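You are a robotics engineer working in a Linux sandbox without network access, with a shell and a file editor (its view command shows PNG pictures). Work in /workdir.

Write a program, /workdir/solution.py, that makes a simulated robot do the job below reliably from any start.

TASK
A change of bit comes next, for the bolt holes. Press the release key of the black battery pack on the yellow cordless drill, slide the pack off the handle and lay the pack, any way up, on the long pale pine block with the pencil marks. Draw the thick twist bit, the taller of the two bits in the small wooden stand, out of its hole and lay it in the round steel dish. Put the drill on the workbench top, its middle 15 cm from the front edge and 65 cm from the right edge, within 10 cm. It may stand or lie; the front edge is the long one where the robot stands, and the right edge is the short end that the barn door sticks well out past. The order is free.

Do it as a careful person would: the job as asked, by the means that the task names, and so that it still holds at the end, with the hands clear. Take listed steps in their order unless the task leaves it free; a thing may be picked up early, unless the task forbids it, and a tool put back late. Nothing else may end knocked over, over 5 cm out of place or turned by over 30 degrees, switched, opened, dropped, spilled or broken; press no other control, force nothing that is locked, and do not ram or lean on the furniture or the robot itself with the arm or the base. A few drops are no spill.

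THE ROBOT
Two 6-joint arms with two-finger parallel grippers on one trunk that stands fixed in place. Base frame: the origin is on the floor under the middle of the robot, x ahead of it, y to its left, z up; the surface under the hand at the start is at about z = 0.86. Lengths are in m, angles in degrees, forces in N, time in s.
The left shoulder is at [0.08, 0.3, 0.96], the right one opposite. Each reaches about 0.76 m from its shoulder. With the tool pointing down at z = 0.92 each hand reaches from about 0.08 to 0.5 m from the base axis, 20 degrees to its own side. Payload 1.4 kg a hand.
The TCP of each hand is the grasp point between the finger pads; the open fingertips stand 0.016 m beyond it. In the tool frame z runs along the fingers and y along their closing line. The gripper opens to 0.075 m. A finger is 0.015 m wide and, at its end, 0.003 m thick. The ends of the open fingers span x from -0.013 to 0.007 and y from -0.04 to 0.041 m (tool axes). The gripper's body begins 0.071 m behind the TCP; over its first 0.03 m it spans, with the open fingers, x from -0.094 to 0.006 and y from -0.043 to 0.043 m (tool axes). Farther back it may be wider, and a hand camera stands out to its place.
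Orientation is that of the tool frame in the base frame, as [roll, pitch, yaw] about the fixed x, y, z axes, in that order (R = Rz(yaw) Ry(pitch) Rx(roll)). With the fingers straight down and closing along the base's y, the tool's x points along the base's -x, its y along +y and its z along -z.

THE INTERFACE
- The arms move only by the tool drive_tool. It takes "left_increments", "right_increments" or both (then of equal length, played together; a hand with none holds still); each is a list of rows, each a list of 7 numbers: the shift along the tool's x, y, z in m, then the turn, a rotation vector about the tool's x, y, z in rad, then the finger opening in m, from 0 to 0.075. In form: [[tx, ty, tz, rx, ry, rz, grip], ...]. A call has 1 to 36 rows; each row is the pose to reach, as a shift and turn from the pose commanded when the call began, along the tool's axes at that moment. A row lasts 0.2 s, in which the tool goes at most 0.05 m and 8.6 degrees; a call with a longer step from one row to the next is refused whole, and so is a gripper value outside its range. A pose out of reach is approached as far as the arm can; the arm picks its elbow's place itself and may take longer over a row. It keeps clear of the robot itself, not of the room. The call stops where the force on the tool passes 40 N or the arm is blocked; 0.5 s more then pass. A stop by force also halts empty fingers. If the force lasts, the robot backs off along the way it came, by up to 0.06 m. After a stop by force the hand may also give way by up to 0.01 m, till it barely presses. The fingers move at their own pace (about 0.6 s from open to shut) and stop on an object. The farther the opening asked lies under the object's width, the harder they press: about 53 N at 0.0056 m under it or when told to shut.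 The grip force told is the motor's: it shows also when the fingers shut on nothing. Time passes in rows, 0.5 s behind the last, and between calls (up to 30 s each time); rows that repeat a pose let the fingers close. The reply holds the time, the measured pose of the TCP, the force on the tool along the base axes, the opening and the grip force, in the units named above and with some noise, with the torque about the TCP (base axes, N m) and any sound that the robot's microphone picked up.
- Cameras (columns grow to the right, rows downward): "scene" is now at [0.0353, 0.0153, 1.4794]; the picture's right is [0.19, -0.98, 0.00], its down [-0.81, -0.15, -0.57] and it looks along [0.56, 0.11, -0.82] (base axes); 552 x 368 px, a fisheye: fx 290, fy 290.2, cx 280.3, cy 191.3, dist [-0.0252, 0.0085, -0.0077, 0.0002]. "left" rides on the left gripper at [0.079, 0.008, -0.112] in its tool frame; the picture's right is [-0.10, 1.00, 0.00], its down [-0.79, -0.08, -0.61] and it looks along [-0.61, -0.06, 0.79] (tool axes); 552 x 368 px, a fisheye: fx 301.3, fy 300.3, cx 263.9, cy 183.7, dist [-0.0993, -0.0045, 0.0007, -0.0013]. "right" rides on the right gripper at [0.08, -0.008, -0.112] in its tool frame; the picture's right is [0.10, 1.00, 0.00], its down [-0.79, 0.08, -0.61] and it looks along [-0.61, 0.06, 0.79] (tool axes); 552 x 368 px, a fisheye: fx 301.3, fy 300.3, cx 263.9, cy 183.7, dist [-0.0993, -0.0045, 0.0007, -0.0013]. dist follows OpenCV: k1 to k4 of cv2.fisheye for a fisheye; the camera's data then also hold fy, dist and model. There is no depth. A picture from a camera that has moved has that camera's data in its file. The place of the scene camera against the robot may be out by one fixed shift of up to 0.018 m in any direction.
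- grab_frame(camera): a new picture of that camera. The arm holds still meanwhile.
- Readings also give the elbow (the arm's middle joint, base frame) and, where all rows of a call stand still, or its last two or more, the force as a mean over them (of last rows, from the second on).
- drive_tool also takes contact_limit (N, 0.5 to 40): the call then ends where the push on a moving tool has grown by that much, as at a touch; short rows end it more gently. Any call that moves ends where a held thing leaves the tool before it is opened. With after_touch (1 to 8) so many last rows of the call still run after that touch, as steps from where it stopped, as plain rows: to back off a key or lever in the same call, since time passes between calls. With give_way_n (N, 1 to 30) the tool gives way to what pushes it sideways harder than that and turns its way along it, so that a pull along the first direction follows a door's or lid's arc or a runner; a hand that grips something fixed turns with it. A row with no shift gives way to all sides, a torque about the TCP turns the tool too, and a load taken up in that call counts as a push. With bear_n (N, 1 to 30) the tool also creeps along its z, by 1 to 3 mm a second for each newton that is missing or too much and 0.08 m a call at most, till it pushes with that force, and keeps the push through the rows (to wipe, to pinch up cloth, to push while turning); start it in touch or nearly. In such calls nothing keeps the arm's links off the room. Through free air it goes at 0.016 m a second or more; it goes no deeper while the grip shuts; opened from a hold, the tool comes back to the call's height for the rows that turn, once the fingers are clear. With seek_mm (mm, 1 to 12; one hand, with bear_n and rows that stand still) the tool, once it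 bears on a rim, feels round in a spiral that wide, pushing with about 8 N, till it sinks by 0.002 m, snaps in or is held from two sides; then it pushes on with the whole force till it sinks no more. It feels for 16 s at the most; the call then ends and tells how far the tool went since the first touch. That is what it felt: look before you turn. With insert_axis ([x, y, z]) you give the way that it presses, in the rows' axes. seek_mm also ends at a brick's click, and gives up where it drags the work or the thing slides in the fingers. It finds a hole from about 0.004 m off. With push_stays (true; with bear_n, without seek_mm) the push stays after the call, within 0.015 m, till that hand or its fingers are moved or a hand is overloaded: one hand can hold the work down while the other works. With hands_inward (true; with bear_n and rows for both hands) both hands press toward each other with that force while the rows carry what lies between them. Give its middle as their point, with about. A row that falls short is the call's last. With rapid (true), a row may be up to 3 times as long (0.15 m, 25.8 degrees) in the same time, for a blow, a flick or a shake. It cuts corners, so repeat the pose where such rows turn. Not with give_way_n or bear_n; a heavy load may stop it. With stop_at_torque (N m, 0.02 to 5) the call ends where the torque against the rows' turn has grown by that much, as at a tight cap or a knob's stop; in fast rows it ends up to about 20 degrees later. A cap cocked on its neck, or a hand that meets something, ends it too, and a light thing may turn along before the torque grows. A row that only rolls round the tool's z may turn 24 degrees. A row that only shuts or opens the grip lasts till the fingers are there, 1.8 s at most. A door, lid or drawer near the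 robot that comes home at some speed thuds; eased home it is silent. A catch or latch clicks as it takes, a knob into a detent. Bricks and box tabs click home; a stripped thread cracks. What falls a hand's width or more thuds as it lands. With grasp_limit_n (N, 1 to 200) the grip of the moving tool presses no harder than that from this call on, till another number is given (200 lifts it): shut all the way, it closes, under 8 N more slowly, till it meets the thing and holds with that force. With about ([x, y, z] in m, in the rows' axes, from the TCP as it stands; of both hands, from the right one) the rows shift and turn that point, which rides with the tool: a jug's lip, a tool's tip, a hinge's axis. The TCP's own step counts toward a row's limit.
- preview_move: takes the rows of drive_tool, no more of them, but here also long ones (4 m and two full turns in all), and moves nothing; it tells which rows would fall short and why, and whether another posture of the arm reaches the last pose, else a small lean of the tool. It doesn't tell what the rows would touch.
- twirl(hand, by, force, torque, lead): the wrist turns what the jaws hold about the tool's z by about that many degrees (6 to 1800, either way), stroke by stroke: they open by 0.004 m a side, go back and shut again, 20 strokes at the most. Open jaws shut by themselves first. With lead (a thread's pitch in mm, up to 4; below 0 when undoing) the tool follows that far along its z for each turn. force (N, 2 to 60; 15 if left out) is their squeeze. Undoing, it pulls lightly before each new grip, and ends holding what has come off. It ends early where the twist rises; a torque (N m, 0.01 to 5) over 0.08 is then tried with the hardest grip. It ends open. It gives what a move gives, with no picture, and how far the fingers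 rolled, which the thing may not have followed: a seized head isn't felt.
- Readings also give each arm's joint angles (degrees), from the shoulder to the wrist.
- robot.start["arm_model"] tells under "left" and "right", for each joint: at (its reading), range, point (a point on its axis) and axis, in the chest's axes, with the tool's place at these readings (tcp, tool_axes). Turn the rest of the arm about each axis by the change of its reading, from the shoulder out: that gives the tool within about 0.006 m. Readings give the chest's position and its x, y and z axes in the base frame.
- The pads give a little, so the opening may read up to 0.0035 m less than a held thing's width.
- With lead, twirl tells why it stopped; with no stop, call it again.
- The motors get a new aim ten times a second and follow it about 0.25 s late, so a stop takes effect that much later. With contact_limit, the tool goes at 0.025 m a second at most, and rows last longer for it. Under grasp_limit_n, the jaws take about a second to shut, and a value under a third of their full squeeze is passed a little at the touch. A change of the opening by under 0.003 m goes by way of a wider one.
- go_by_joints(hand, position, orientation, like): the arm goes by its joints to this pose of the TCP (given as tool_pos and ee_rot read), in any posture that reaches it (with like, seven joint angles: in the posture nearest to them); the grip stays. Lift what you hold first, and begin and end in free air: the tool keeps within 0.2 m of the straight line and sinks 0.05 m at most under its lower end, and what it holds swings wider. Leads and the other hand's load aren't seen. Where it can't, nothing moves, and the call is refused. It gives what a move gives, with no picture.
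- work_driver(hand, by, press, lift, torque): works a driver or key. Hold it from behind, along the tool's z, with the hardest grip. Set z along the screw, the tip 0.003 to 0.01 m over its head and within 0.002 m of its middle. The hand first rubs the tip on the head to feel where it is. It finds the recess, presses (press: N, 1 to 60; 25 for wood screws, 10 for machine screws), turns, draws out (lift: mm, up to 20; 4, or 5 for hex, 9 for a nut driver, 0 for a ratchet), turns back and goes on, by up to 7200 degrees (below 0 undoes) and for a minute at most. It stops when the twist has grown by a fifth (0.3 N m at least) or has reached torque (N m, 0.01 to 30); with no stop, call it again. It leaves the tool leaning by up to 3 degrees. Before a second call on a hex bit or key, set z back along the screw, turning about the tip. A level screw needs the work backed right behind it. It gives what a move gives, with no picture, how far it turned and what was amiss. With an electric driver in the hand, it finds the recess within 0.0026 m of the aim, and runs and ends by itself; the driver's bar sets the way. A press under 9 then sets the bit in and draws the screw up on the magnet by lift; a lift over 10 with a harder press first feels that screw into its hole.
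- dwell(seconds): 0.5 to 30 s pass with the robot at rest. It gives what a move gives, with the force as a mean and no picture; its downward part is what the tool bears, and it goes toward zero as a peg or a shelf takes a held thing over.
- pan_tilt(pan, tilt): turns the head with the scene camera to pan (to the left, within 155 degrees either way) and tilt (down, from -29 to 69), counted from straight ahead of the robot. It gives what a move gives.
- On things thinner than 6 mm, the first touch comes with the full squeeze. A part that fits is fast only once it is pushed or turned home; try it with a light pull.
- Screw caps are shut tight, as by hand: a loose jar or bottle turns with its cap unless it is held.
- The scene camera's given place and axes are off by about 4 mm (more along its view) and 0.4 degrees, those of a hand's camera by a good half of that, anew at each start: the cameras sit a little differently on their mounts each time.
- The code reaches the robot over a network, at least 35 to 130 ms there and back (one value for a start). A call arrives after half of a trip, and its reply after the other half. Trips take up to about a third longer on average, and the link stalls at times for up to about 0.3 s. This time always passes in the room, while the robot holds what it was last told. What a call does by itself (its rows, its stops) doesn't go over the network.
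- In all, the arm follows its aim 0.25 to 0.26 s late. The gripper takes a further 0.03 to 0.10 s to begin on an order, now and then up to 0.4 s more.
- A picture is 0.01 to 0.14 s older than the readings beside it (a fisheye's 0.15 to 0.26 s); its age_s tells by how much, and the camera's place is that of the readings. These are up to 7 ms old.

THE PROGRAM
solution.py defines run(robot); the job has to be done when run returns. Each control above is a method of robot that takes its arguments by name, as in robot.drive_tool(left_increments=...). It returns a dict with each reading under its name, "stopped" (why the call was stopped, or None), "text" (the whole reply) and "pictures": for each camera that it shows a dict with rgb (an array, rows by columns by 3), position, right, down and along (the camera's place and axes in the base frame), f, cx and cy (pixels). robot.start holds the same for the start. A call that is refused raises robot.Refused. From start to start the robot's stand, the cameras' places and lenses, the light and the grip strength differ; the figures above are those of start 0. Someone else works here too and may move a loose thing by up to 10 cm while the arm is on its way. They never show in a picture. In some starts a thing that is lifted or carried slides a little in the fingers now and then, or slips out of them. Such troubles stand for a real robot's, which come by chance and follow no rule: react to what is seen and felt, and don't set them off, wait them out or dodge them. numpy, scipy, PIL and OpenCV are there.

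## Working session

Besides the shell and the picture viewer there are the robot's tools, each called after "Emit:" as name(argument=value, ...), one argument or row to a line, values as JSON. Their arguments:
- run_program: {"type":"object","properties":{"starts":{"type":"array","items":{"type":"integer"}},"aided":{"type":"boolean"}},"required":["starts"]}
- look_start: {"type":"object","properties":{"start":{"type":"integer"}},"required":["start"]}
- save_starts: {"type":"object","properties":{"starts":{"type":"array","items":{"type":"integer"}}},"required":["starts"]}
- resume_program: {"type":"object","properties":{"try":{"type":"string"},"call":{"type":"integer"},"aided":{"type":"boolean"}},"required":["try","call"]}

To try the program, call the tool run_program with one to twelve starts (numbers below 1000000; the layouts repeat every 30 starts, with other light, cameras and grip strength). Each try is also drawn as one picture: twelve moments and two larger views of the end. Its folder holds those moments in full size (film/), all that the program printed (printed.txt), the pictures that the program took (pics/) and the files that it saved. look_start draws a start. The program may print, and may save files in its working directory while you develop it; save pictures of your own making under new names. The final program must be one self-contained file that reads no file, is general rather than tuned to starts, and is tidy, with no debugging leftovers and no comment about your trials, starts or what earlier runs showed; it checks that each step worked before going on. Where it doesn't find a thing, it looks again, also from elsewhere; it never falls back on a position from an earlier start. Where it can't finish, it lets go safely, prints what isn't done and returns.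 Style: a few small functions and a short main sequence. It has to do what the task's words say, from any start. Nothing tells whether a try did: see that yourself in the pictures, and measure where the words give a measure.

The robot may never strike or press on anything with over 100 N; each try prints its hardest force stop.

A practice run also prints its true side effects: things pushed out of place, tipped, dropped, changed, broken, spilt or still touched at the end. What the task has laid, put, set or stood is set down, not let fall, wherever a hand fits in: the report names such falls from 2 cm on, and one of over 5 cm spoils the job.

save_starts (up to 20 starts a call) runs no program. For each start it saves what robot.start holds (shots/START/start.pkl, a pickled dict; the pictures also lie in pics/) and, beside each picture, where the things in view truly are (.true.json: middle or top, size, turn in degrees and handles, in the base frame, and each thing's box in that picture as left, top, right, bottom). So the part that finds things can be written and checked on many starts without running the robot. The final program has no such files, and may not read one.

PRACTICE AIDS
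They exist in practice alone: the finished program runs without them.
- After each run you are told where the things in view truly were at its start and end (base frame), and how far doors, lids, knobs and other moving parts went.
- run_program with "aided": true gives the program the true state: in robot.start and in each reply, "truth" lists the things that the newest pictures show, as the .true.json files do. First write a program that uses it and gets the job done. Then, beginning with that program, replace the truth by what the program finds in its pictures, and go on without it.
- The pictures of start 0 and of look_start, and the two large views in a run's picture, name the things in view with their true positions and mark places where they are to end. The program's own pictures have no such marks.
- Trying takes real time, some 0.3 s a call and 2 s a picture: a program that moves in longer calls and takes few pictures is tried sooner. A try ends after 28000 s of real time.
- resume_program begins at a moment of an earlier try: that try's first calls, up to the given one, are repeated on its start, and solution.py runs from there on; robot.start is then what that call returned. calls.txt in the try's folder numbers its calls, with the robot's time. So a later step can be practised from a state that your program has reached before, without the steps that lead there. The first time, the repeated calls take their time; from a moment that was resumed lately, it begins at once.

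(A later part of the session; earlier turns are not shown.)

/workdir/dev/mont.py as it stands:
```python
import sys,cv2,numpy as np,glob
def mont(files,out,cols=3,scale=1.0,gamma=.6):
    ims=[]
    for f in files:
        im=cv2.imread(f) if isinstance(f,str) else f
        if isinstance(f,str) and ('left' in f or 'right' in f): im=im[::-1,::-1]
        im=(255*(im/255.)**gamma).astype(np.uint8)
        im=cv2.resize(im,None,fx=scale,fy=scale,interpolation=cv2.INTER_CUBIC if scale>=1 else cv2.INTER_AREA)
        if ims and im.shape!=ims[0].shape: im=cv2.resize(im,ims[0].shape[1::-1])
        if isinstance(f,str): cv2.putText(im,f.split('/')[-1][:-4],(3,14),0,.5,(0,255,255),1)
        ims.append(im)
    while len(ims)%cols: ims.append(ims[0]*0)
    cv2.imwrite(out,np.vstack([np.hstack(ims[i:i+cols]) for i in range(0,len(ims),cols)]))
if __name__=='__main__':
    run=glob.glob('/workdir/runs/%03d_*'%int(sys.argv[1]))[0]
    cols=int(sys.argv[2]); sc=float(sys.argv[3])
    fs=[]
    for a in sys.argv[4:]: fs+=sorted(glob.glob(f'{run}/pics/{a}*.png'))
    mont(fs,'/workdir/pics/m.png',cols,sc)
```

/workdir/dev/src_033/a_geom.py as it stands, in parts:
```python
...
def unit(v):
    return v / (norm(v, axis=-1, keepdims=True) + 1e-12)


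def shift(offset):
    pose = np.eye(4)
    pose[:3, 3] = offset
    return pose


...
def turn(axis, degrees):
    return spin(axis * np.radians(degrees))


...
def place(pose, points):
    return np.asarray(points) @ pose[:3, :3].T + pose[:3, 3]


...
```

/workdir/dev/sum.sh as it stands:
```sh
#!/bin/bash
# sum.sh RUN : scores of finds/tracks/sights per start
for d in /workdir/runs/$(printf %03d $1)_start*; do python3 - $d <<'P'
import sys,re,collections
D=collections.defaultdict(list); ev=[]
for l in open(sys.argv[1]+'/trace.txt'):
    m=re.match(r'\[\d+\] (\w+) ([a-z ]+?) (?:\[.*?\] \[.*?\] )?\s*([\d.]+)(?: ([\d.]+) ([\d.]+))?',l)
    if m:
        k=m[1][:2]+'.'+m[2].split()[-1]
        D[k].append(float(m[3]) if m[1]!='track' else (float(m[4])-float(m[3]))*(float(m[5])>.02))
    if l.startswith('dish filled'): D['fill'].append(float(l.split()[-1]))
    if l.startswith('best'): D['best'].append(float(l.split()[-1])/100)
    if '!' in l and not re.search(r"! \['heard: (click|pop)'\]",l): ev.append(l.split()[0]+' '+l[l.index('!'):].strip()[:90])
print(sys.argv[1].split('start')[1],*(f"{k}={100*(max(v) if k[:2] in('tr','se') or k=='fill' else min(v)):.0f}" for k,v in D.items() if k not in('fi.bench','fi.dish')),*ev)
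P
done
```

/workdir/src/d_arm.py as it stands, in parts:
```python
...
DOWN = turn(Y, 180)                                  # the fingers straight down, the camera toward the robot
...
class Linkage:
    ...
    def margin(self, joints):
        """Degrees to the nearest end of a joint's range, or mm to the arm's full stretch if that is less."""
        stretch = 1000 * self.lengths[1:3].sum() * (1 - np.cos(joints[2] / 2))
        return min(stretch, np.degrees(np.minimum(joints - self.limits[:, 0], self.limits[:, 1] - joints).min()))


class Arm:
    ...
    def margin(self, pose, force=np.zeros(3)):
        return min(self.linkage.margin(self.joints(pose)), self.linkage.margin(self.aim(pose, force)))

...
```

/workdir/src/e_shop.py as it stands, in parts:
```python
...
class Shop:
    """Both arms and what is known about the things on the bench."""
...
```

Emit:
run_program(
  starts=[1000,1001,1002,1003,1004,1005,1006,1007,1008,1009,1010,1011],
)

```text
start 1000: the program ran to its end; ended at 266 s after 142 calls; force stops 0; side effects: none; picture: runs/034_start1000/film.png
truly, at the start (base frame, m): cordless drill middle [0.67, 0.075, 0.918], turned -180.0 degrees; black battery pack middle [0.67, 0.199, 0.924], turned -180.0 degrees; pine test block middle [0.46, 0.34, 0.879], turned -90.0 degrees; 3/8 inch twist bit middle [0.53, -0.112, 0.933], turned 180.0 degrees; steel parts dish middle [0.485, -0.309, 0.88], turned 180.0 degrees; workbench top top [0.645, 0.34, 0.86], turned -180.0 degrees; bit stand middle [0.53, -0.16, 0.877], turned -90.0 degrees; 1/8 inch pilot bit middle [0.53, -0.16, 0.915], turned 180.0 degrees; black battery pack release key middle [0.67, 0.177, 0.97], turned to -0.0 degrees (shut 0.0, open 9.0); drill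 trigger middle [0.67, 0.062, 0.935], slid to -0.0 (shut 0.0, open 0.009); hex bolt middle [0.632, -0.338, 0.888], turned -163.0 degrees; drill direction switch middle [0.665, 0.039, 0.923], slid to 0.005 (shut -0.005, open 0.005); hex bolt middle [0.652, -0.273, 0.866], turned -109.0 degrees; hex bolt middle [0.653, -0.221, 0.866], turned 83.0 degrees; drill clutch collar middle [0.67, 0.003, 0.992], turned to 0.0 degrees (shut 0.0, open 240.0); hex bolt middle [0.652, -0.154, 0.866], turned -143.0 degrees
truly, at the end (base frame, m): cordless drill middle [0.51, 0.068, 0.918], turned 171.0 degrees; black battery pack middle [0.453, 0.339, 0.954], turned 164.0 degrees; pine test block middle [0.46, 0.34, 0.879], turned -90.0 degrees; 3/8 inch twist bit middle [0.487, -0.308, 0.893], turned 168.0 degrees; steel parts dish middle [0.485, -0.305, 0.88], turned 178.0 degrees; workbench top top [0.645, 0.34, 0.86], turned -180.0 degrees; black battery pack release key middle [0.447, 0.316, 0.999], turned to -0.0 degrees (shut 0.0, open 9.0)
truly, parts that move: black battery pack release key turns from 0 (shut) to 9 (open) degrees: -0 at the start, -0 to 9 on the way, -0 at the end; drill trigger slides from 0 (shut) to 9 (open) mm: -0 at the start, -0 to -0 on the way, -0 at the end; drill direction switch slides from -5 (shut) to 5 (open) mm: 5 at the start, 5 to 5 on the way, 5 at the end; drill clutch collar turns from 0 (shut) to 240 (open) degrees: 0 at the start, 0 to 0 on the way, 0 at the end; drill gear slider slides from 0 (shut) to 12 (open) mm: -0 at the start, -0 to -0 on the way, -0 at the end; drill chuck turns from 0 (shut) to 360 (open) degrees: 0 at the start, 0 to 0 on the way, -0 at the end; chuck sleeve turns from 0 (shut) to 180 (open) degrees: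 0 at the start, 0 to 0 on the way, 0 at the end
All done.

start 1001: the program ran to its end; ended at 259 s after 134 calls; force stops 0; side effects: none; picture: runs/034_start1001/film.png
truly, at the start (base frame, m): cordless drill middle [0.72, 0.075, 0.918], turned -180.0 degrees; black battery pack middle [0.72, 0.199, 0.924], turned -180.0 degrees; pine test block middle [0.51, 0.34, 0.879], turned -90.0 degrees; 3/8 inch twist bit middle [0.58, -0.112, 0.933], turned 180.0 degrees; steel parts dish middle [0.535, -0.309, 0.88], turned 180.0 degrees; workbench top top [0.695, 0.34, 0.86], turned -180.0 degrees; 1/8 inch pilot bit middle [0.58, -0.16, 0.915], turned 180.0 degrees; bit stand middle [0.58, -0.16, 0.877], turned -90.0 degrees; hex bolt middle [0.682, -0.338, 0.888], turned -163.0 degrees; hex bolt middle [0.702, -0.273, 0.866], turned -109.0 degrees; hex bolt middle [0.703, -0.221, 0.866], turned 83.0 degrees; hex bolt middle [0.702, -0.154, 0.866], turned -143.0 degrees; hex nut middle [0.738, -0.332, 0.864], turned 180.0 degrees; hex nut middle [0.751, -0.244, 0.864], turned -134.0 degrees; hex nut middle [0.768, -0.269, 0.864], turned -157.0 degrees; flat washer middle [0.786, -0.322, 0.861], turned -169.0 degrees
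truly, at the end (base frame, m): cordless drill middle [0.541, 0.067, 0.918], turned 169.0 degrees; black battery pack middle [0.5, 0.335, 0.954], turned 166.0 degrees; pine test block middle [0.51, 0.34, 0.879], turned -90.0 degrees; 3/8 inch twist bit middle [0.535, -0.31, 0.893], turned 163.0 degrees; steel parts dish middle [0.535, -0.306, 0.88], turned 179.0 degrees; workbench top top [0.695, 0.34, 0.86], turned -180.0 degrees; black battery pack release key middle [0.495, 0.312, 0.999], turned to -0.0 degrees (shut 0.0, open 9.0)
truly, parts that move: black battery pack release key turns from 0 (shut) to 9 (open) degrees: -0 at the start, -0 to 9 on the way, -0 at the end; drill gear slider slides from 0 (shut) to 12 (open) mm: -0 at the start, -0 to -0 on the way, -0 at the end; drill clutch collar turns from 0 (shut) to 240 (open) degrees: 0 at the start, 0 to 0 on the way, 0 at the end; drill chuck turns from 0 (shut) to 360 (open) degrees: 0 at the start, 0 to 0 on the way, -0 at the end; chuck sleeve turns from 0 (shut) to 180 (open) degrees: 0 at the start, 0 to 0 on the way, 0 at the end; drill direction switch slides from -5 (shut) to 5 (open) mm: 5 at the start, 5 to 5 on the way, 5 at the end; drill trigger slides from 0 (shut) to 9 (open) mm: -0 at the start, -0 to -0 on the way, -0 at the end
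All done.

start 1002: the program ran to its end; ended at 274 s after 148 calls; force stops 0; side effects: none; picture: runs/034_start1002/film.png
truly, at the start (base frame, m): cordless drill middle [0.72, 0.125, 0.918], turned -180.0 degrees; black battery pack middle [0.72, 0.249, 0.924], turned -180.0 degrees; pine test block middle [0.51, 0.39, 0.879], turned -90.0 degrees; 3/8 inch twist bit middle [0.58, -0.062, 0.933], turned 180.0 degrees; steel parts dish middle [0.535, -0.259, 0.88], turned 180.0 degrees; workbench top top [0.695, 0.39, 0.86], turned -180.0 degrees; bit stand middle [0.58, -0.11, 0.877], turned -90.0 degrees; 1/8 inch pilot bit middle [0.58, -0.11, 0.915], turned 180.0 degrees; hex bolt middle [0.682, -0.288, 0.888], turned -163.0 degrees; hex bolt middle [0.702, -0.223, 0.866], turned -109.0 degrees; hex bolt middle [0.703, -0.171, 0.866], turned 83.0 degrees; hex nut middle [0.738, -0.282, 0.864], turned 180.0 degrees; hex bolt middle [0.702, -0.104, 0.866], turned -143.0 degrees; hex nut middle [0.751, -0.194, 0.864], turned -134.0 degrees; hex nut middle [0.768, -0.219, 0.864], turned -157.0 degrees; flat washer middle [0.778, -0.161, 0.861], turned -125.0 degrees
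truly, at the end (base frame, m): cordless drill middle [0.561, 0.115, 0.918], turned 176.0 degrees; black battery pack middle [0.502, 0.377, 0.954], turned -179.0 degrees; pine test block middle [0.51, 0.39, 0.879], turned -90.0 degrees; 3/8 inch twist bit middle [0.538, -0.259, 0.893], turned 164.0 degrees; steel parts dish middle [0.535, -0.256, 0.88], turned -179.0 degrees; workbench top top [0.695, 0.39, 0.86], turned -180.0 degrees; black battery pack release key middle [0.502, 0.353, 0.999], turned to -0.0 degrees (shut 0.0, open 9.0)
truly, parts that move: black battery pack release key turns from 0 (shut) to 9 (open) degrees: -0 at the start, -0 to 9 on the way, -0 at the end; drill gear slider slides from 0 (shut) to 12 (open) mm: -0 at the start, -0 to -0 on the way, -0 at the end; drill clutch collar turns from 0 (shut) to 240 (open) degrees: 0 at the start, 0 to 0 on the way, 0 at the end; drill chuck turns from 0 (shut) to 360 (open) degrees: 0 at the start, 0 to 0 on the way, -0 at the end; chuck sleeve turns from 0 (shut) to 180 (open) degrees: 0 at the start, 0 to 0 on the way, 0 at the end; drill direction switch slides from -5 (shut) to 5 (open) mm: 5 at the start, 5 to 5 on the way, 5 at the end; drill trigger slides from 0 (shut) to 9 (open) mm: -0 at the start, -0 to -0 on the way, -0 at the end
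Setback: the bit stand is not where it was
All done.

start 1003: the program ran to its end; ended at 258 s after 138 calls; force stops 0; side effects: none; picture: runs/034_start1003/film.png
truly, at the start (base frame, m): cordless drill middle [0.67, 0.075, 0.918], turned -180.0 degrees; black battery pack middle [0.67, 0.199, 0.924], turned -180.0 degrees; pine test block middle [0.46, 0.34, 0.879], turned -90.0 degrees; 3/8 inch twist bit middle [0.53, -0.112, 0.933], turned 180.0 degrees; steel parts dish middle [0.485, -0.309, 0.88], turned 180.0 degrees; workbench top top [0.645, 0.34, 0.86], turned -180.0 degrees; bit stand middle [0.53, -0.16, 0.877], turned -90.0 degrees; 1/8 inch pilot bit middle [0.53, -0.16, 0.915], turned 180.0 degrees; black battery pack release key middle [0.67, 0.177, 0.97], turned to -0.0 degrees (shut 0.0, open 9.0); hex bolt middle [0.632, -0.338, 0.888], turned -163.0 degrees; drill trigger middle [0.67, 0.062, 0.935], slid to -0.0 (shut 0.0, open 0.009); drill direction switch middle [0.665, 0.039, 0.923], slid to 0.005 (shut -0.005, open 0.005); hex bolt middle [0.652, -0.273, 0.866], turned -109.0 degrees; hex bolt middle [0.653, -0.221, 0.866], turned 83.0 degrees; drill clutch collar middle [0.67, 0.003, 0.992], turned to 0.0 degrees (shut 0.0, open 240.0); hex bolt middle [0.652, -0.154, 0.866], turned -143.0 degrees
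truly, at the end (base frame, m): cordless drill middle [0.52, 0.068, 0.918], turned 163.0 degrees; black battery pack middle [0.451, 0.328, 0.954], turned 165.0 degrees; pine test block middle [0.46, 0.34, 0.879], turned -90.0 degrees; 3/8 inch twist bit middle [0.484, -0.307, 0.89], turned -178.0 degrees; steel parts dish middle [0.485, -0.311, 0.88], turned -178.0 degrees; workbench top top [0.645, 0.34, 0.86], turned -180.0 degrees; black battery pack release key middle [0.445, 0.306, 0.999], turned to -0.0 degrees (shut 0.0, open 9.0)
truly, parts that move: black battery pack release key turns from 0 (shut) to 9 (open) degrees: -0 at the start, -0 to 9 on the way, -0 at the end; drill trigger slides from 0 (shut) to 9 (open) mm: -0 at the start, -0 to -0 on the way, -0 at the end; drill direction switch slides from -5 (shut) to 5 (open) mm: 5 at the start, 5 to 5 on the way, 5 at the end; drill clutch collar turns from 0 (shut) to 240 (open) degrees: 0 at the start, 0 to 0 on the way, 0 at the end; drill gear slider slides from 0 (shut) to 12 (open) mm: -0 at the start, -0 to -0 on the way, -0 at the end; drill chuck turns from 0 (shut) to 360 (open) degrees: 0 at the start, 0 to 0 on the way, 0 at the end; chuck sleeve turns from 0 (shut) to 180 (open) degrees: 0 at the start, 0 to 0 on the way, 0 at the end
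All done.

start 1004: the program ran to its end; ended at 275 s after 145 calls; force stops 0; side effects: none; picture: runs/034_start1004/film.png
truly, at the start (base frame, m): cordless drill middle [0.72, 0.075, 0.918], turned -180.0 degrees; black battery pack middle [0.72, 0.199, 0.924], turned -180.0 degrees; pine test block middle [0.51, 0.34, 0.879], turned -90.0 degrees; 3/8 inch twist bit middle [0.58, -0.112, 0.933], turned 180.0 degrees; steel parts dish middle [0.535, -0.309, 0.88], turned 180.0 degrees; workbench top top [0.695, 0.34, 0.86], turned -180.0 degrees; bit stand middle [0.58, -0.16, 0.877], turned -90.0 degrees; 1/8 inch pilot bit middle [0.58, -0.16, 0.915], turned 180.0 degrees; hex bolt middle [0.682, -0.338, 0.888], turned -163.0 degrees; hex bolt middle [0.702, -0.273, 0.866], turned -109.0 degrees; hex bolt middle [0.703, -0.221, 0.866], turned 83.0 degrees; hex bolt middle [0.702, -0.154, 0.866], turned -143.0 degrees; hex nut middle [0.738, -0.332, 0.864], turned 180.0 degrees; hex nut middle [0.751, -0.244, 0.864], turned -134.0 degrees; hex nut middle [0.768, -0.269, 0.864], turned -157.0 degrees; flat washer middle [0.786, -0.322, 0.861], turned -169.0 degrees
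truly, at the end (base frame, m): cordless drill middle [0.515, 0.058, 0.918], turned 170.0 degrees; black battery pack middle [0.497, 0.334, 0.954], turned 166.0 degrees; pine test block middle [0.51, 0.34, 0.879], turned -90.0 degrees; 3/8 inch twist bit middle [0.535, -0.303, 0.887], turned -161.0 degrees; steel parts dish middle [0.535, -0.312, 0.88], turned -180.0 degrees; workbench top top [0.695, 0.34, 0.86], turned -180.0 degrees; black battery pack release key middle [0.491, 0.311, 0.999], turned to -0.0 degrees (shut 0.0, open 9.0)
truly, parts that move: black battery pack release key turns from 0 (shut) to 9 (open) degrees: -0 at the start, -0 to 9 on the way, -0 at the end; drill gear slider slides from 0 (shut) to 12 (open) mm: -0 at the start, -0 to -0 on the way, -0 at the end; drill clutch collar turns from 0 (shut) to 240 (open) degrees: 0 at the start, 0 to 0 on the way, 0 at the end; drill chuck turns from 0 (shut) to 360 (open) degrees: 0 at the start, 0 to 0 on the way, -0 at the end; chuck sleeve turns from 0 (shut) to 180 (open) degrees: 0 at the start, 0 to 0 on the way, 0 at the end; drill direction switch slides from -5 (shut) to 5 (open) mm: 5 at the start, 5 to 5 on the way, 5 at the end; drill trigger slides from 0 (shut) to 9 (open) mm: -0 at the start, -0 to -0 on the way, -0 at the end
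All done.

start 1005: the program ran to its end; ended at 246 s after 133 calls; force stops 0; side effects: none; picture: runs/034_start1005/film.png
truly, at the start (base frame, m): cordless drill middle [0.72, 0.125, 0.918], turned -180.0 degrees; black battery pack middle [0.72, 0.249, 0.924], turned -180.0 degrees; pine test block middle [0.51, 0.39, 0.879], turned -90.0 degrees; 3/8 inch twist bit middle [0.58, -0.062, 0.933], turned 180.0 degrees; steel parts dish middle [0.535, -0.259, 0.88], turned 180.0 degrees; workbench top top [0.695, 0.39, 0.86], turned -180.0 degrees; 1/8 inch pilot bit middle [0.58, -0.11, 0.915], turned 180.0 degrees; bit stand middle [0.58, -0.11, 0.877], turned -90.0 degrees; hex bolt middle [0.682, -0.288, 0.888], turned -163.0 degrees; hex bolt middle [0.702, -0.223, 0.866], turned -109.0 degrees; hex bolt middle [0.702, -0.104, 0.866], turned -143.0 degrees; flat washer middle [0.778, -0.161, 0.861], turned -125.0 degrees; hex nut middle [0.774, -0.122, 0.864], turned -111.0 degrees; flat washer middle [0.814, -0.247, 0.861], turned -158.0 degrees; flat washer middle [0.804, -0.189, 0.861], turned -136.0 degrees; black battery pack release key middle [0.72, 0.227, 0.97], turned to -0.0 degrees (shut 0.0, open 9.0)
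truly, at the end (base frame, m): cordless drill middle [0.531, 0.102, 0.918], turned 172.0 degrees; black battery pack middle [0.5, 0.391, 0.954], turned 164.0 degrees; pine test block middle [0.51, 0.39, 0.879], turned -90.0 degrees; 3/8 inch twist bit middle [0.536, -0.26, 0.893], turned 166.0 degrees; steel parts dish middle [0.535, -0.256, 0.88], turned 180.0 degrees; workbench top top [0.695, 0.39, 0.86], turned -180.0 degrees; black battery pack release key middle [0.493, 0.369, 0.999], turned to -0.0 degrees (shut 0.0, open 9.0)
truly, parts that move: black battery pack release key turns from 0 (shut) to 9 (open) degrees: -0 at the start, -0 to 9 on the way, -0 at the end; drill gear slider slides from 0 (shut) to 12 (open) mm: -0 at the start, -0 to -0 on the way, -0 at the end; drill clutch collar turns from 0 (shut) to 240 (open) degrees: 0 at the start, 0 to 0 on the way, 0 at the end; drill chuck turns from 0 (shut) to 360 (open) degrees: 0 at the start, 0 to 0 on the way, 0 at the end; chuck sleeve turns from 0 (shut) to 180 (open) degrees: 0 at the start, 0 to 0 on the way, 0 at the end; drill direction switch slides from -5 (shut) to 5 (open) mm: 5 at the start, 5 to 5 on the way, 5 at the end; drill trigger slides from 0 (shut) to 9 (open) mm: -0 at the start, -0 to -0 on the way, -0 at the end
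All done.

start 1006: the program ran to its end; ended at 264 s after 140 calls; force stops 0; side effects: none; picture: runs/034_start1006/film.png
truly, at the start (base frame, m): cordless drill middle [0.67, 0.075, 0.918], turned -180.0 degrees; black battery pack middle [0.67, 0.199, 0.924], turned -180.0 degrees; pine test block middle [0.46, 0.34, 0.879], turned -90.0 degrees; 3/8 inch twist bit middle [0.53, -0.112, 0.933], turned 180.0 degrees; steel parts dish middle [0.485, -0.309, 0.88], turned 180.0 degrees; workbench top top [0.645, 0.34, 0.86], turned -180.0 degrees; bit stand middle [0.53, -0.16, 0.877], turned -90.0 degrees; 1/8 inch pilot bit middle [0.53, -0.16, 0.915], turned 180.0 degrees; black battery pack release key middle [0.67, 0.177, 0.97], turned to -0.0 degrees (shut 0.0, open 9.0); hex bolt middle [0.632, -0.338, 0.888], turned -163.0 degrees; drill trigger middle [0.67, 0.062, 0.935], slid to -0.0 (shut 0.0, open 0.009); drill direction switch middle [0.665, 0.039, 0.923], slid to 0.005 (shut -0.005, open 0.005); hex bolt middle [0.652, -0.273, 0.866], turned -109.0 degrees; hex bolt middle [0.653, -0.221, 0.866], turned 83.0 degrees; drill clutch collar middle [0.67, 0.003, 0.992], turned to 0.0 degrees (shut 0.0, open 240.0); hex bolt middle [0.652, -0.154, 0.866], turned -143.0 degrees
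truly, at the end (base frame, m): cordless drill middle [0.51, 0.066, 0.918], turned 170.0 degrees; black battery pack middle [0.455, 0.335, 0.954], turned 165.0 degrees; pine test block middle [0.46, 0.34, 0.879], turned -90.0 degrees; 3/8 inch twist bit middle [0.484, -0.31, 0.891], turned 137.0 degrees; steel parts dish middle [0.485, -0.308, 0.88], turned 180.0 degrees; workbench top top [0.645, 0.34, 0.86], turned -180.0 degrees; black battery pack release key middle [0.449, 0.313, 0.999], turned to -0.0 degrees (shut 0.0, open 9.0)
truly, parts that move: black battery pack release key turns from 0 (shut) to 9 (open) degrees: -0 at the start, -0 to 9 on the way, -0 at the end; drill trigger slides from 0 (shut) to 9 (open) mm: -0 at the start, -0 to -0 on the way, -0 at the end; drill direction switch slides from -5 (shut) to 5 (open) mm: 5 at the start, 5 to 5 on the way, 5 at the end; drill clutch collar turns from 0 (shut) to 240 (open) degrees: 0 at the start, 0 to 0 on the way, 0 at the end; drill gear slider slides from 0 (shut) to 12 (open) mm: -0 at the start, -0 to -0 on the way, -0 at the end; drill chuck turns from 0 (shut) to 360 (open) degrees: 0 at the start, 0 to 0 on the way, -0 at the end; chuck sleeve turns from 0 (shut) to 180 (open) degrees: 0 at the start, 0 to 0 on the way, 0 at the end
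All done.

start 1007: the program ran to its end; ended at 262 s after 141 calls; force stops 0; side effects: none; picture: runs/034_start1007/film.png
truly, at the start (base frame, m): cordless drill middle [0.72, 0.075, 0.918], turned -180.0 degrees; black battery pack middle [0.72, 0.199, 0.924], turned -180.0 degrees; pine test block middle [0.51, 0.34, 0.879], turned -90.0 degrees; 3/8 inch twist bit middle [0.58, -0.112, 0.933], turned 180.0 degrees; steel parts dish middle [0.535, -0.309, 0.88], turned 180.0 degrees; workbench top top [0.695, 0.34, 0.86], turned -180.0 degrees; bit stand middle [0.58, -0.16, 0.877], turned -90.0 degrees; 1/8 inch pilot bit middle [0.58, -0.16, 0.915], turned 180.0 degrees; hex bolt middle [0.682, -0.338, 0.888], turned -163.0 degrees; hex bolt middle [0.702, -0.273, 0.866], turned -109.0 degrees; hex bolt middle [0.703, -0.221, 0.866], turned 83.0 degrees; hex bolt middle [0.702, -0.154, 0.866], turned -143.0 degrees; hex nut middle [0.738, -0.332, 0.864], turned 180.0 degrees; hex nut middle [0.751, -0.244, 0.864], turned -134.0 degrees; hex nut middle [0.768, -0.269, 0.864], turned -157.0 degrees; flat washer middle [0.786, -0.322, 0.861], turned -169.0 degrees
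truly, at the end (base frame, m): cordless drill middle [0.543, 0.068, 0.918], turned 171.0 degrees; black battery pack middle [0.493, 0.323, 0.954], turned 167.0 degrees; pine test block middle [0.51, 0.34, 0.879], turned -90.0 degrees; 3/8 inch twist bit middle [0.543, -0.327, 0.887], turned 34.0 degrees; steel parts dish middle [0.535, -0.309, 0.88], turned 180.0 degrees; workbench top top [0.695, 0.34, 0.86], turned -180.0 degrees; black battery pack release key middle [0.488, 0.3, 0.999], turned to -0.0 degrees (shut 0.0, open 9.0)
truly, parts that move: black battery pack release key turns from 0 (shut) to 9 (open) degrees: -0 at the start, -0 to 9 on the way, -0 at the end; drill gear slider slides from 0 (shut) to 12 (open) mm: -0 at the start, -0 to -0 on the way, -0 at the end; drill clutch collar turns from 0 (shut) to 240 (open) degrees: 0 at the start, 0 to 0 on the way, 0 at the end; drill chuck turns from 0 (shut) to 360 (open) degrees: 0 at the start, 0 to 0 on the way, 0 at the end; chuck sleeve turns from 0 (shut) to 180 (open) degrees: 0 at the start, 0 to 0 on the way, 0 at the end; drill direction switch slides from -5 (shut) to 5 (open) mm: 5 at the start, 5 to 5 on the way, 5 at the end; drill trigger slides from 0 (shut) to 9 (open) mm: -0 at the start, -0 to -0 on the way, -0 at the end
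All done.

start 1008: the program ran to its end; ended at 262 s after 136 calls; force stops 0; side effects: none; picture: runs/034_start1008/film.png
truly, at the start (base frame, m): cordless drill middle [0.72, 0.125, 0.918], turned -180.0 degrees; black battery pack middle [0.72, 0.249, 0.924], turned -180.0 degrees; pine test block middle [0.51, 0.39, 0.879], turned -90.0 degrees; 3/8 inch twist bit middle [0.58, -0.062, 0.933], turned 180.0 degrees; steel parts dish middle [0.535, -0.259, 0.88], turned 180.0 degrees; workbench top top [0.695, 0.39, 0.86], turned -180.0 degrees; bit stand middle [0.58, -0.11, 0.877], turned -90.0 degrees; 1/8 inch pilot bit middle [0.58, -0.11, 0.915], turned 180.0 degrees; hex bolt middle [0.682, -0.288, 0.888], turned -163.0 degrees; hex bolt middle [0.702, -0.223, 0.866], turned -109.0 degrees; hex bolt middle [0.703, -0.171, 0.866], turned 83.0 degrees; hex nut middle [0.738, -0.282, 0.864], turned 180.0 degrees; hex bolt middle [0.702, -0.104, 0.866], turned -143.0 degrees; hex nut middle [0.751, -0.194, 0.864], turned -134.0 degrees; flat washer middle [0.778, -0.161, 0.861], turned -125.0 degrees; hex nut middle [0.774, -0.122, 0.864], turned -111.0 degrees
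truly, at the end (base frame, m): cordless drill middle [0.541, 0.122, 0.918], turned 170.0 degrees; black battery pack middle [0.494, 0.377, 0.954], turned 166.0 degrees; pine test block middle [0.51, 0.39, 0.879], turned -90.0 degrees; 3/8 inch twist bit middle [0.538, -0.261, 0.893], turned 156.0 degrees; steel parts dish middle [0.536, -0.257, 0.88], turned 176.0 degrees; workbench top top [0.695, 0.39, 0.86], turned -180.0 degrees; black battery pack release key middle [0.488, 0.354, 0.999], turned to -0.0 degrees (shut 0.0, open 9.0)
truly, parts that move: black battery pack release key turns from 0 (shut) to 9 (open) degrees: -0 at the start, -0 to 9 on the way, -0 at the end; drill gear slider slides from 0 (shut) to 12 (open) mm: -0 at the start, -0 to -0 on the way, -0 at the end; drill clutch collar turns from 0 (shut) to 240 (open) degrees: 0 at the start, 0 to 0 on the way, 0 at the end; drill chuck turns from 0 (shut) to 360 (open) degrees: 0 at the start, 0 to 0 on the way, -0 at the end; chuck sleeve turns from 0 (shut) to 180 (open) degrees: 0 at the start, 0 to 0 on the way, 0 at the end; drill direction switch slides from -5 (shut) to 5 (open) mm: 5 at the start, 5 to 5 on the way, 5 at the end; drill trigger slides from 0 (shut) to 9 (open) mm: -0 at the start, -0 to -0 on the way, -0 at the end
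All done.

start 1009: the program ran to its end; ended at 258 s after 138 calls; force stops 0; side effects: none; picture: runs/034_start1009/film.png
truly, at the start (base frame, m): cordless drill middle [0.67, 0.075, 0.918], turned -180.0 degrees; black battery pack middle [0.67, 0.199, 0.924], turned -180.0 degrees; pine test block middle [0.46, 0.34, 0.879], turned -90.0 degrees; 3/8 inch twist bit middle [0.53, -0.112, 0.933], turned 180.0 degrees; steel parts dish middle [0.485, -0.309, 0.88], turned 180.0 degrees; workbench top top [0.645, 0.34, 0.86], turned -180.0 degrees; bit stand middle [0.53, -0.16, 0.877], turned -90.0 degrees; 1/8 inch pilot bit middle [0.53, -0.16, 0.915], turned 180.0 degrees; black battery pack release key middle [0.67, 0.177, 0.97], turned to -0.0 degrees (shut 0.0, open 9.0); hex bolt middle [0.632, -0.338, 0.888], turned -163.0 degrees; drill trigger middle [0.67, 0.062, 0.935], slid to -0.0 (shut 0.0, open 0.009); drill direction switch middle [0.665, 0.039, 0.923], slid to 0.005 (shut -0.005, open 0.005); hex bolt middle [0.652, -0.273, 0.866], turned -109.0 degrees; hex bolt middle [0.653, -0.221, 0.866], turned 83.0 degrees; drill clutch collar middle [0.67, 0.003, 0.992], turned to 0.0 degrees (shut 0.0, open 240.0); hex bolt middle [0.652, -0.154, 0.866], turned -143.0 degrees
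truly, at the end (base frame, m): cordless drill middle [0.506, 0.064, 0.918], turned 164.0 degrees; black battery pack middle [0.446, 0.333, 0.954], turned 166.0 degrees; pine test block middle [0.46, 0.34, 0.879], turned -90.0 degrees; 3/8 inch twist bit middle [0.488, -0.311, 0.893], turned 163.0 degrees; steel parts dish middle [0.485, -0.307, 0.88], turned 180.0 degrees; workbench top top [0.645, 0.34, 0.86], turned -180.0 degrees; black battery pack release key middle [0.44, 0.31, 0.999], turned to -0.0 degrees (shut 0.0, open 9.0)
truly, parts that move: black battery pack release key turns from 0 (shut) to 9 (open) degrees: -0 at the start, -0 to 9 on the way, -0 at the end; drill trigger slides from 0 (shut) to 9 (open) mm: -0 at the start, -0 to -0 on the way, -0 at the end; drill direction switch slides from -5 (shut) to 5 (open) mm: 5 at the start, 5 to 5 on the way, 5 at the end; drill clutch collar turns from 0 (shut) to 240 (open) degrees: 0 at the start, 0 to 0 on the way, 0 at the end; drill gear slider slides from 0 (shut) to 12 (open) mm: -0 at the start, -0 to -0 on the way, -0 at the end; drill chuck turns from 0 (shut) to 360 (open) degrees: 0 at the start, 0 to 0 on the way, 0 at the end; chuck sleeve turns from 0 (shut) to 180 (open) degrees: 0 at the start, 0 to 0 on the way, 0 at the end
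All done.

start 1010: the program ran to its end; ended at 361 s after 200 calls; force stops 0; side effects: none; picture: runs/034_start1010/film.png
truly, at the start (base frame, m): cordless drill middle [0.72, 0.075, 0.918], turned -180.0 degrees; black battery pack middle [0.72, 0.199, 0.924], turned -180.0 degrees; pine test block middle [0.51, 0.34, 0.879], turned -90.0 degrees; 3/8 inch twist bit middle [0.58, -0.112, 0.933], turned 180.0 degrees; steel parts dish middle [0.535, -0.309, 0.88], turned 180.0 degrees; workbench top top [0.695, 0.34, 0.86], turned -180.0 degrees; bit stand middle [0.58, -0.16, 0.877], turned -90.0 degrees; 1/8 inch pilot bit middle [0.58, -0.16, 0.915], turned 180.0 degrees; hex bolt middle [0.682, -0.338, 0.888], turned -163.0 degrees; hex bolt middle [0.702, -0.273, 0.866], turned -109.0 degrees; hex bolt middle [0.703, -0.221, 0.866], turned 83.0 degrees; hex bolt middle [0.702, -0.154, 0.866], turned -143.0 degrees; hex nut middle [0.738, -0.332, 0.864], turned 180.0 degrees; hex nut middle [0.751, -0.244, 0.864], turned -134.0 degrees; hex nut middle [0.768, -0.269, 0.864], turned -157.0 degrees; flat washer middle [0.786, -0.322, 0.861], turned -169.0 degrees
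truly, at the end (base frame, m): cordless drill middle [0.522, 0.07, 0.918], turned 166.0 degrees; black battery pack middle [0.502, 0.329, 0.954], turned 166.0 degrees; pine test block middle [0.51, 0.34, 0.879], turned -90.0 degrees; 3/8 inch twist bit middle [0.544, -0.293, 0.887], turned -84.0 degrees; steel parts dish middle [0.533, -0.307, 0.88], turned 177.0 degrees; workbench top top [0.695, 0.34, 0.86], turned -180.0 degrees; black battery pack release key middle [0.496, 0.306, 0.999], turned to -0.0 degrees (shut 0.0, open 9.0)
truly, parts that move: black battery pack release key turns from 0 (shut) to 9 (open) degrees: -0 at the start, -0 to 9 on the way, -0 at the end; drill gear slider slides from 0 (shut) to 12 (open) mm: -0 at the start, -0 to -0 on the way, -0 at the end; drill clutch collar turns from 0 (shut) to 240 (open) degrees: 0 at the start, 0 to 0 on the way, 0 at the end; drill chuck turns from 0 (shut) to 360 (open) degrees: 0 at the start, 0 to 0 on the way, -0 at the end; chuck sleeve turns from 0 (shut) to 180 (open) degrees: 0 at the start, 0 to 0 on the way, 0 at the end; drill direction switch slides from -5 (shut) to 5 (open) mm: 5 at the start, 5 to 5 on the way, 5 at the end; drill trigger slides from 0 (shut) to 9 (open) mm: -0 at the start, -0 to -0 on the way, -0 at the end
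Setback: stopped in row 7 (left hand): the held thing left the tool; the commanded pose is now the measured one
All done.

start 1011: the program ran to its end; ended at 251 s after 137 calls; force stops 0; side effects: none; picture: runs/034_start1011/film.png
truly, at the start (base frame, m): cordless drill middle [0.72, 0.075, 0.918], turned -180.0 degrees; black battery pack middle [0.72, 0.199, 0.924], turned -180.0 degrees; pine test block middle [0.51, 0.34, 0.879], turned -90.0 degrees; 3/8 inch twist bit middle [0.58, -0.112, 0.933], turned 180.0 degrees; steel parts dish middle [0.535, -0.309, 0.88], turned 180.0 degrees; workbench top top [0.695, 0.34, 0.86], turned -180.0 degrees; bit stand middle [0.58, -0.16, 0.877], turned -90.0 degrees; 1/8 inch pilot bit middle [0.58, -0.16, 0.915], turned 180.0 degrees; hex bolt middle [0.682, -0.338, 0.888], turned -163.0 degrees; hex bolt middle [0.702, -0.273, 0.866], turned -109.0 degrees; hex bolt middle [0.703, -0.221, 0.866], turned 83.0 degrees; hex bolt middle [0.702, -0.154, 0.866], turned -143.0 degrees; hex nut middle [0.738, -0.332, 0.864], turned 180.0 degrees; hex nut middle [0.751, -0.244, 0.864], turned -134.0 degrees; flat washer middle [0.786, -0.322, 0.861], turned -169.0 degrees; flat washer middle [0.778, -0.211, 0.861], turned -125.0 degrees
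truly, at the end (base frame, m): cordless drill middle [0.544, 0.073, 0.918], turned 168.0 degrees; black battery pack middle [0.496, 0.332, 0.954], turned 166.0 degrees; pine test block middle [0.51, 0.34, 0.879], turned -90.0 degrees; 3/8 inch twist bit middle [0.537, -0.313, 0.893], turned 159.0 degrees; steel parts dish middle [0.536, -0.309, 0.88], turned 172.0 degrees; workbench top top [0.695, 0.34, 0.86], turned -180.0 degrees; black battery pack release key middle [0.491, 0.309, 0.999], turned to -0.0 degrees (shut 0.0, open 9.0)
truly, parts that move: black battery pack release key turns from 0 (shut) to 9 (open) degrees: -0 at the start, -0 to 9 on the way, -0 at the end; drill gear slider slides from 0 (shut) to 12 (open) mm: -0 at the start, -0 to -0 on the way, -0 at the end; drill clutch collar turns from 0 (shut) to 240 (open) degrees: 0 at the start, 0 to 0 on the way, 0 at the end; drill chuck turns from 0 (shut) to 360 (open) degrees: 0 at the start, 0 to 0 on the way, 0 at the end; chuck sleeve turns from 0 (shut) to 180 (open) degrees: 0 at the start, 0 to 0 on the way, 0 at the end; drill direction switch slides from -5 (shut) to 5 (open) mm: 5 at the start, 5 to 5 on the way, 5 at the end; drill trigger slides from 0 (shut) to 9 (open) mm: -0 at the start, -0 to -0 on the way, -0 at the end
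All done.
```

```bash
cd /workdir && cp -r src dev/src_034 && dev/sum.sh 34 | cut -c1-230; grep -n "Setback\|^best" runs/034_start1010/trace.txt | cut -c1-80
```

```text
1000 fi.block=86 fi.drill=78 fi.stand=91 fill=17 best=-14 tr.stand=0 si.stand=44 si.dish=51 tr.drill=-0 si.drill=32 tr.block=0 se.drill=17 fi.pack=88
1001 fi.block=80 fi.drill=75 fi.stand=85 fill=14 best=-14 tr.stand=7 si.stand=39 si.dish=46 tr.drill=0 si.drill=32 tr.block=0 se.drill=14 fi.pack=88
1002 fi.block=79 fi.drill=65 fi.stand=82 fill=16 best=-14 tr.stand=0 si.stand=34 si.dish=46 tr.drill=0 si.drill=33 tr.block=6 se.drill=12 fi.pack=82
1003 fi.block=81 fi.drill=71 fi.stand=91 fill=26 best=-13 tr.stand=0 si.stand=46 si.dish=49 tr.drill=0 si.drill=33 tr.block=0 se.drill=17 fi.pack=87
1004 fi.block=76 fi.drill=65 fi.stand=84 fill=32 best=-14 tr.stand=0 si.stand=45 si.dish=48 tr.drill=-0 si.drill=33 tr.block=-0 se.drill=13 fi.pack=94
1005 fi.block=79 fi.drill=71 fi.stand=83 fill=20 best=-14 tr.stand=-0 si.stand=41 si.dish=50 tr.drill=0 si.drill=33 tr.block=0 se.drill=17 fi.pack=88
1006 fi.block=81 fi.drill=72 fi.stand=86 fill=21 best=-13 tr.stand=6 si.stand=42 si.dish=54 tr.drill=0 si.drill=31 tr.block=0 se.drill=17 fi.pack=92
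1007 fi.block=79 fi.drill=68 fi.stand=86 fill=13 best=-14 tr.stand=7 si.stand=46 si.dish=45 tr.drill=0 si.drill=32 tr.block=0 se.drill=14 fi.pack=90
1008 fi.block=82 fi.drill=75 fi.stand=90 fill=18 best=-13 tr.stand=8 si.stand=46 si.dish=53 tr.drill=0 si.drill=33 tr.block=0 se.drill=16 fi.pack=91
1009 fi.block=82 fi.drill=68 fi.stand=85 fill=15 best=-14 tr.stand=-0 si.stand=42 si.dish=48 tr.drill=0 si.drill=32 tr.block=0 se.drill=19 fi.pack=98
1010 fi.block=79 fi.drill=69 fi.stand=89 fill=29 best=-14 tr.stand=0 si.stand=39 si.dish=52 tr.drill=-0 si.drill=32 se.drill=76 tr.block=0 fi.pack=91 #124 !stopped in row 7 (left hand): the held thing left the tool; the commanded 
1011 fi.block=79 fi.drill=72 fi.stand=84 fill=19 best=-14 tr.stand=0 si.stand=44 si.dish=51 tr.drill=0 si.drill=34 tr.block=0 se.drill=16 fi.pack=86 #108 ! ['heard: snap']
12:best take the bit 12.5
28:best lay the thick bit down -13.9
53:best move the drill -9.4
84:best take off the pack 0.9
124:Setback: stopped in row 7 (left hand): the held thing left the tool; the com
141:best take off the pack 0.9
180:best lay the pack down 27.0
```

```bash
cd /workdir && f(){ grep -v "find \(pine\|bit stand\|bench\|dish\)" | sed 's/ f\[0 0 0\]//; s/  */ /g; s/\b0\.\([0-9]\)/.\1/g' | cut -c1-190; }; sed -n '96,101p;112,141p' runs/034_start1010/trace.txt | f; echo; grep -n -B3 -A4 snap runs/034_start1011/trace.txt | f
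```

```text
#94 t170 l [.556 .201 .971] e[1 0 0][0 0 0] F[-4 1 0] o49.7 ! ['heard: click']
#95 t171 l [.556 .201 .971] e[0 1 0][0 0 0] F[0 0 0] o49.7
take drill right [[.37, -.5, .78, -.0], [-.91, .0, .42, .04], [-.21, -.87, -.45, .04]]
#96 t180 r [.394 .048 1.057] e[-52 -41 108][1 2 -3] F[-2 -7 -4] o68.0
#97 t182 r [.446 .09 .957] e[0 1 7][1 0 0] F[0 1 2] o68.0
[28] track drill [.533 .073 .859] [ -2. 1. -12.] .65 .69 .00
#111 t200 r [.541 .124 .902] e[0 3 4][0 0 0] F[-4 -1 4] o68.0
#114 t202 r [.539 .124 .897] e[-2 3 -1][0 0 1] F[-5 -4 3] o48.2
#115 t204 r [.538 .125 .897] e[-1 1 1][0 0 0] F[-1 -1 0] o48.2
#116 t205 r [.537 .126 .895] e[-2 1 -2][0 0 0] f[0 0 -9] F[-1 0 10] o48.2
#117 t206 l [.557 .202 .971] e[1 0 0][0 0 0] F[-1 -1 0] o49.7
#118 t208 l [.557 .202 .972] e[1 1 1][0 0 0] f[0 0 2] F[4 -1 0] o49.7
#119 t209 l [.557 .201 .972] e[1 0 0][0 0 0] f[0 0 4] F[0 0 -5] o49.7
#120 t210 l [.557 .202 .973] e[1 0 1][0 0 0] f[0 0 7] F[1 0 -6] o49.7
#121 t212 l [.558 .202 .974] e[1 1 1][0 0 0] f[0 0 9] F[-1 0 -10] o49.7
#122 t213 l [.558 .202 .974] e[1 1 1][0 0 0] f[0 0 11] F[-2 1 -12] o49.7
#123 t215 l [.557 .204 .994] e[1 3 20][0 -2 0] f[0 0 13] F[2 0 -7] o49.7 ! ['heard: pop']
#124 t216 l [.566 .201 1.065] e[8 -4 -6][-2 -7 0] f[0 0 6] F[2 0 1] o36.0 !stopped in row 7 (left hand): the held thing left the tool; the commanded pose is now the measured one ['heard: sna
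Setback: stopped in row 7 (left hand): the held thing left the tool; the commanded pose is now the measured one
#125 t218 r [.54 .127 .897] e[0 0 0][0 0 0] F[0 1 0] o48.2
#126 t219 r [.542 .127 .902] e[2 1 5][1 -1 0] F[1 1 1] o68.0
#127 t221 r [.482 .111 .921] e[2 2 -8][0 1 1] F[4 6 0] o68.0
#128 t222 l [.565 .201 1.065] e[0 0 0][0 0 0] F[1 -1 0] o36.0
#129 t223 l [.565 .201 1.065] e[0 0 0][0 0 0] F[1 0 1] o74.9
#130 t226 l [.52 .212 1.107] e[3 -1 -7][0 0 0] F[2 -2 1] o74.9
#131 t234 r [.269 -.478 1.134] e[69 22 74][-10 5 23] F[2 -1 3] o68.0
#132 t237 r [.205 -.501 1.062] e[5 -1 2][0 0 1] F[-1 -2 5] o68.0
#133 t242 l [.201 .503 1.062] e[1 3 2][1 0 0] F[2 2 4] o74.9
[33] find drill [.531 .074 .859] [ -2. 1. -13.] .79
[36] seat drill [.531 .074 .859] [ -2. 1. -13.] .76
dish filled .29
dish filled .29
best take off the pack .9

104-#103 t191 r [.543 .116 .901] e[0 2 3][0 0 0] F[-4 -4 2] o67.7
105-#106 t194 r [.542 .117 .897] e[-1 3 -1][2 1 0] F[-5 -3 2] o48.8 ! ['heard: pop']
106-#107 t195 r [.542 .118 .897] e[0 1 1][0 0 0] F[-3 -3 0] o48.8
107:#108 t197 r [.541 .119 .894] e[-1 2 -3][0 1 1] f[0 0 -9] F[-1 2 10] o48.6 ! ['heard: snap']
108-#109 t198 l [.557 .196 .973] e[2 1 1][0 -1 0] F[0 1 -1] o49.4
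109-#110 t199 l [.557 .197 .973] e[0 1 0][0 0 0] F[0 0 0] o49.4
110-#111 t200 l [.557 .197 .974] e[0 1 1][0 0 0] f[0 0 2] F[4 0 -1] o49.4
111-#112 t201 l [.557 .197 .974] e[1 1 0][0 0 0] f[0 0 4] F[2 -1 -4] o49.4
```

```bash
cd /workdir/dev && cat load.py | head -40 && cat > t60.py <<'EOF'
from load import *
import pickle
st=pickle.load(open('/workdir/shots/0/start.pkl','rb'))
class R: start=st
s=Shop(R); a=s.right
cam=np.array([0.08,-0.008,-0.112]); along=np.array([-.61,.06,.79]); down=np.array([-.79,.08,-.61])
mid=unit(along+0.3*down)
out=[]
for x,y,z,yaw,lean in itertools.product((.35,.4,.45,.5,.55),(-.5,-.4,-.3,-.2),(1.1,1.15,1.2,1.25),(0,30,60,90),(0,10,20,30)):
    for fw in (0,15,30):
        p=shift([x,y,z])@turn(Y,-fw)@turn(Z,yaw)@turn(Y,-lean)@DOWN
        m=a.margin(p)
        if m>8:
            c=place(p,cam); d=p[:3,:3]@mid; hit=c+d*(0.86-c[2])/d[2]
            if abs(hit[0]-.58)<.08 and abs(hit[1]+.2)<.1: out.append((round(c[2],2),(x,y,z,fw,yaw,lean),round(m),c.round(2).tolist(),hit.round(2)[:2].tolist()))
for yaw in (0,30,60,90):
    for o in sorted([o for o in out if o[1][4]==yaw],reverse=True)[:3]: print(o)
EOF
python3 t60.py
```

```text
import glob,pickle,time,json,sys
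for _f in sorted(glob.glob('/workdir/src/[a-y]_*.py')): exec(compile(open(_f).read(),_f,'exec'))
from mont import mont
def bright(rgb,s=1,g=.6):
    im=(255*(rgb[...,::-1]/255.)**g).astype(np.uint8)
    return cv2.resize(im,None,fx=s,fy=s,interpolation=cv2.INTER_CUBIC)
def over(im,v,th,pose,cam=None,s=1,col=(0,255,0)):
    cam=v.camera if cam is None else cam
    eye=place(inv(pose),cam[:3,3]); P,_,_=outline(th.solids,eye,.012*norm(eye-th.solids[0].middle)/s)
    for u in (v.project(place(pose,P),cam)+.5)*s-.5: cv2.circle(im,tuple(np.round(u).astype(int).tolist()),0,col,-1)
def seated(): return STAND+[Solid(place(BIT_SEAT,BIT[0].corners),'steel')]
OFF={}
for o,ss in [((0,0),[0,3,6,9,12,15,18]),((-.05,-.05),[1,4,7,10,13,16,19]),((0,-.05),[2,11,14,17,20,21,22,25,26,27]),((-.1,-.15),[5,8,23,24,28,29])]:
    for s in ss: OFF[s]=np.r_[o,0]
def truth(st):
    o=shift(OFF[st%30]); out={}
    for n,so,p in [('drill',DRILL+SEATED_PACK,shift([.72,.1238,.8585])@turn(X,-1.15)),('block',BLOCK,shift([.51,.39,.86])),('stand',seated(),shift([.58,-.11,.86])),('dish',DISH,shift([.535,-.259,.86])),('bench',BENCH,shift([.4,-.56,.86]))]:
        out[n]=Thing(n,so); out[n].pose=o@p
    return out
def rdpose(rd,n):
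    T=shift(rd[n+'_tool_pos']); T[:3,:3]=Rotation.from_euler('xyz',rd[n+'_ee_rot'],degrees=True).as_matrix(); return T
def handview(r):
    (n,c),=r['pictures'].items(); v=View(c); M=rdpose(r['read'],n)
    for h in hand_hulls(r['read'][n+'_opening']): v.hide(place(M,h))
    return n,v,M
```

```bash
cd /workdir/dev && cat > t60.py <<'EOF'
from load import *
import pickle
st=pickle.load(open('/workdir/shots/0/start.pkl','rb'))
class R: start=st
s=Shop(R); a=s.right
print(np.degrees(a.linkage.limits).round().tolist())
cam=np.array([0.08,-0.008,-0.112]); along=np.array([-.61,.06,.79]); down=np.array([-.79,.08,-.61])
mid=unit(along+0.25*down)
out=[]
for x,y,z,yaw,lean,roll in itertools.product((.3,.4,.5,.6),(-.5,-.4,-.3,-.2),(1.1,1.15,1.2,1.25,1.3),(-30,0,30,60),(30,45,60,75,90),(0,90,-90,180)):
        p=shift([x,y,z])@turn(Z,yaw)@turn(Y,-lean)@DOWN@turn(Z,roll)
        m=a.margin(p)
        if m>8:
            c=place(p,cam); d=p[:3,:3]@mid; hit=c+d*(0.86-c[2])/d[2]
            if d[2]<0 and abs(hit[0]-.6)<.15 and abs(hit[1]+.2)<.2: out.append((round(-d[2]+c[2],2),(x,y,z,yaw,lean,roll),round(m),c.round(2).tolist(),hit.round(2)[:2].tolist()))
for r in (0,90,-90,180):
    for o in sorted([o for o in out if o[1][5]==r],reverse=True)[:4]: print(o)
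EOF
python3 t60.py
```

```text
[[-148.0, 173.0], [-88.0, 118.0], [8.0, 161.0], [-74.0, 102.0], [-88.0, 88.0], [-118.0, 118.0]]
(np.float64(1.82), (0.4, -0.5, 1.15, -30, 30, -90), 8, [0.32, -0.54, 1.25], [0.73, -0.17])
(np.float64(1.82), (0.3, -0.5, 1.15, -30, 30, -90), 9, [0.22, -0.54, 1.25], [0.63, -0.17])
(np.float64(1.77), (0.5, -0.4, 1.1, 0, 30, -90), 20, [0.45, -0.48, 1.2], [0.59, -0.01])
(np.float64(1.77), (0.4, -0.3, 1.1, -30, 30, -90), 13, [0.32, -0.34, 1.2], [0.67, -0.01])
(np.float64(2.26), (0.5, -0.3, 1.15, 60, 60, 180), 11, [0.46, -0.35, 1.28], [0.52, -0.31])
(np.float64(2.23), (0.5, -0.3, 1.1, 60, 45, 180), 9, [0.48, -0.32, 1.24], [0.49, -0.37])
(np.float64(2.21), (0.5, -0.3, 1.1, 60, 60, 180), 12, [0.46, -0.35, 1.23], [0.52, -0.31])
(np.float64(2.17), (0.4, -0.3, 1.15, 60, 75, 180), 10, [0.35, -0.37, 1.26], [0.46, -0.24])
```

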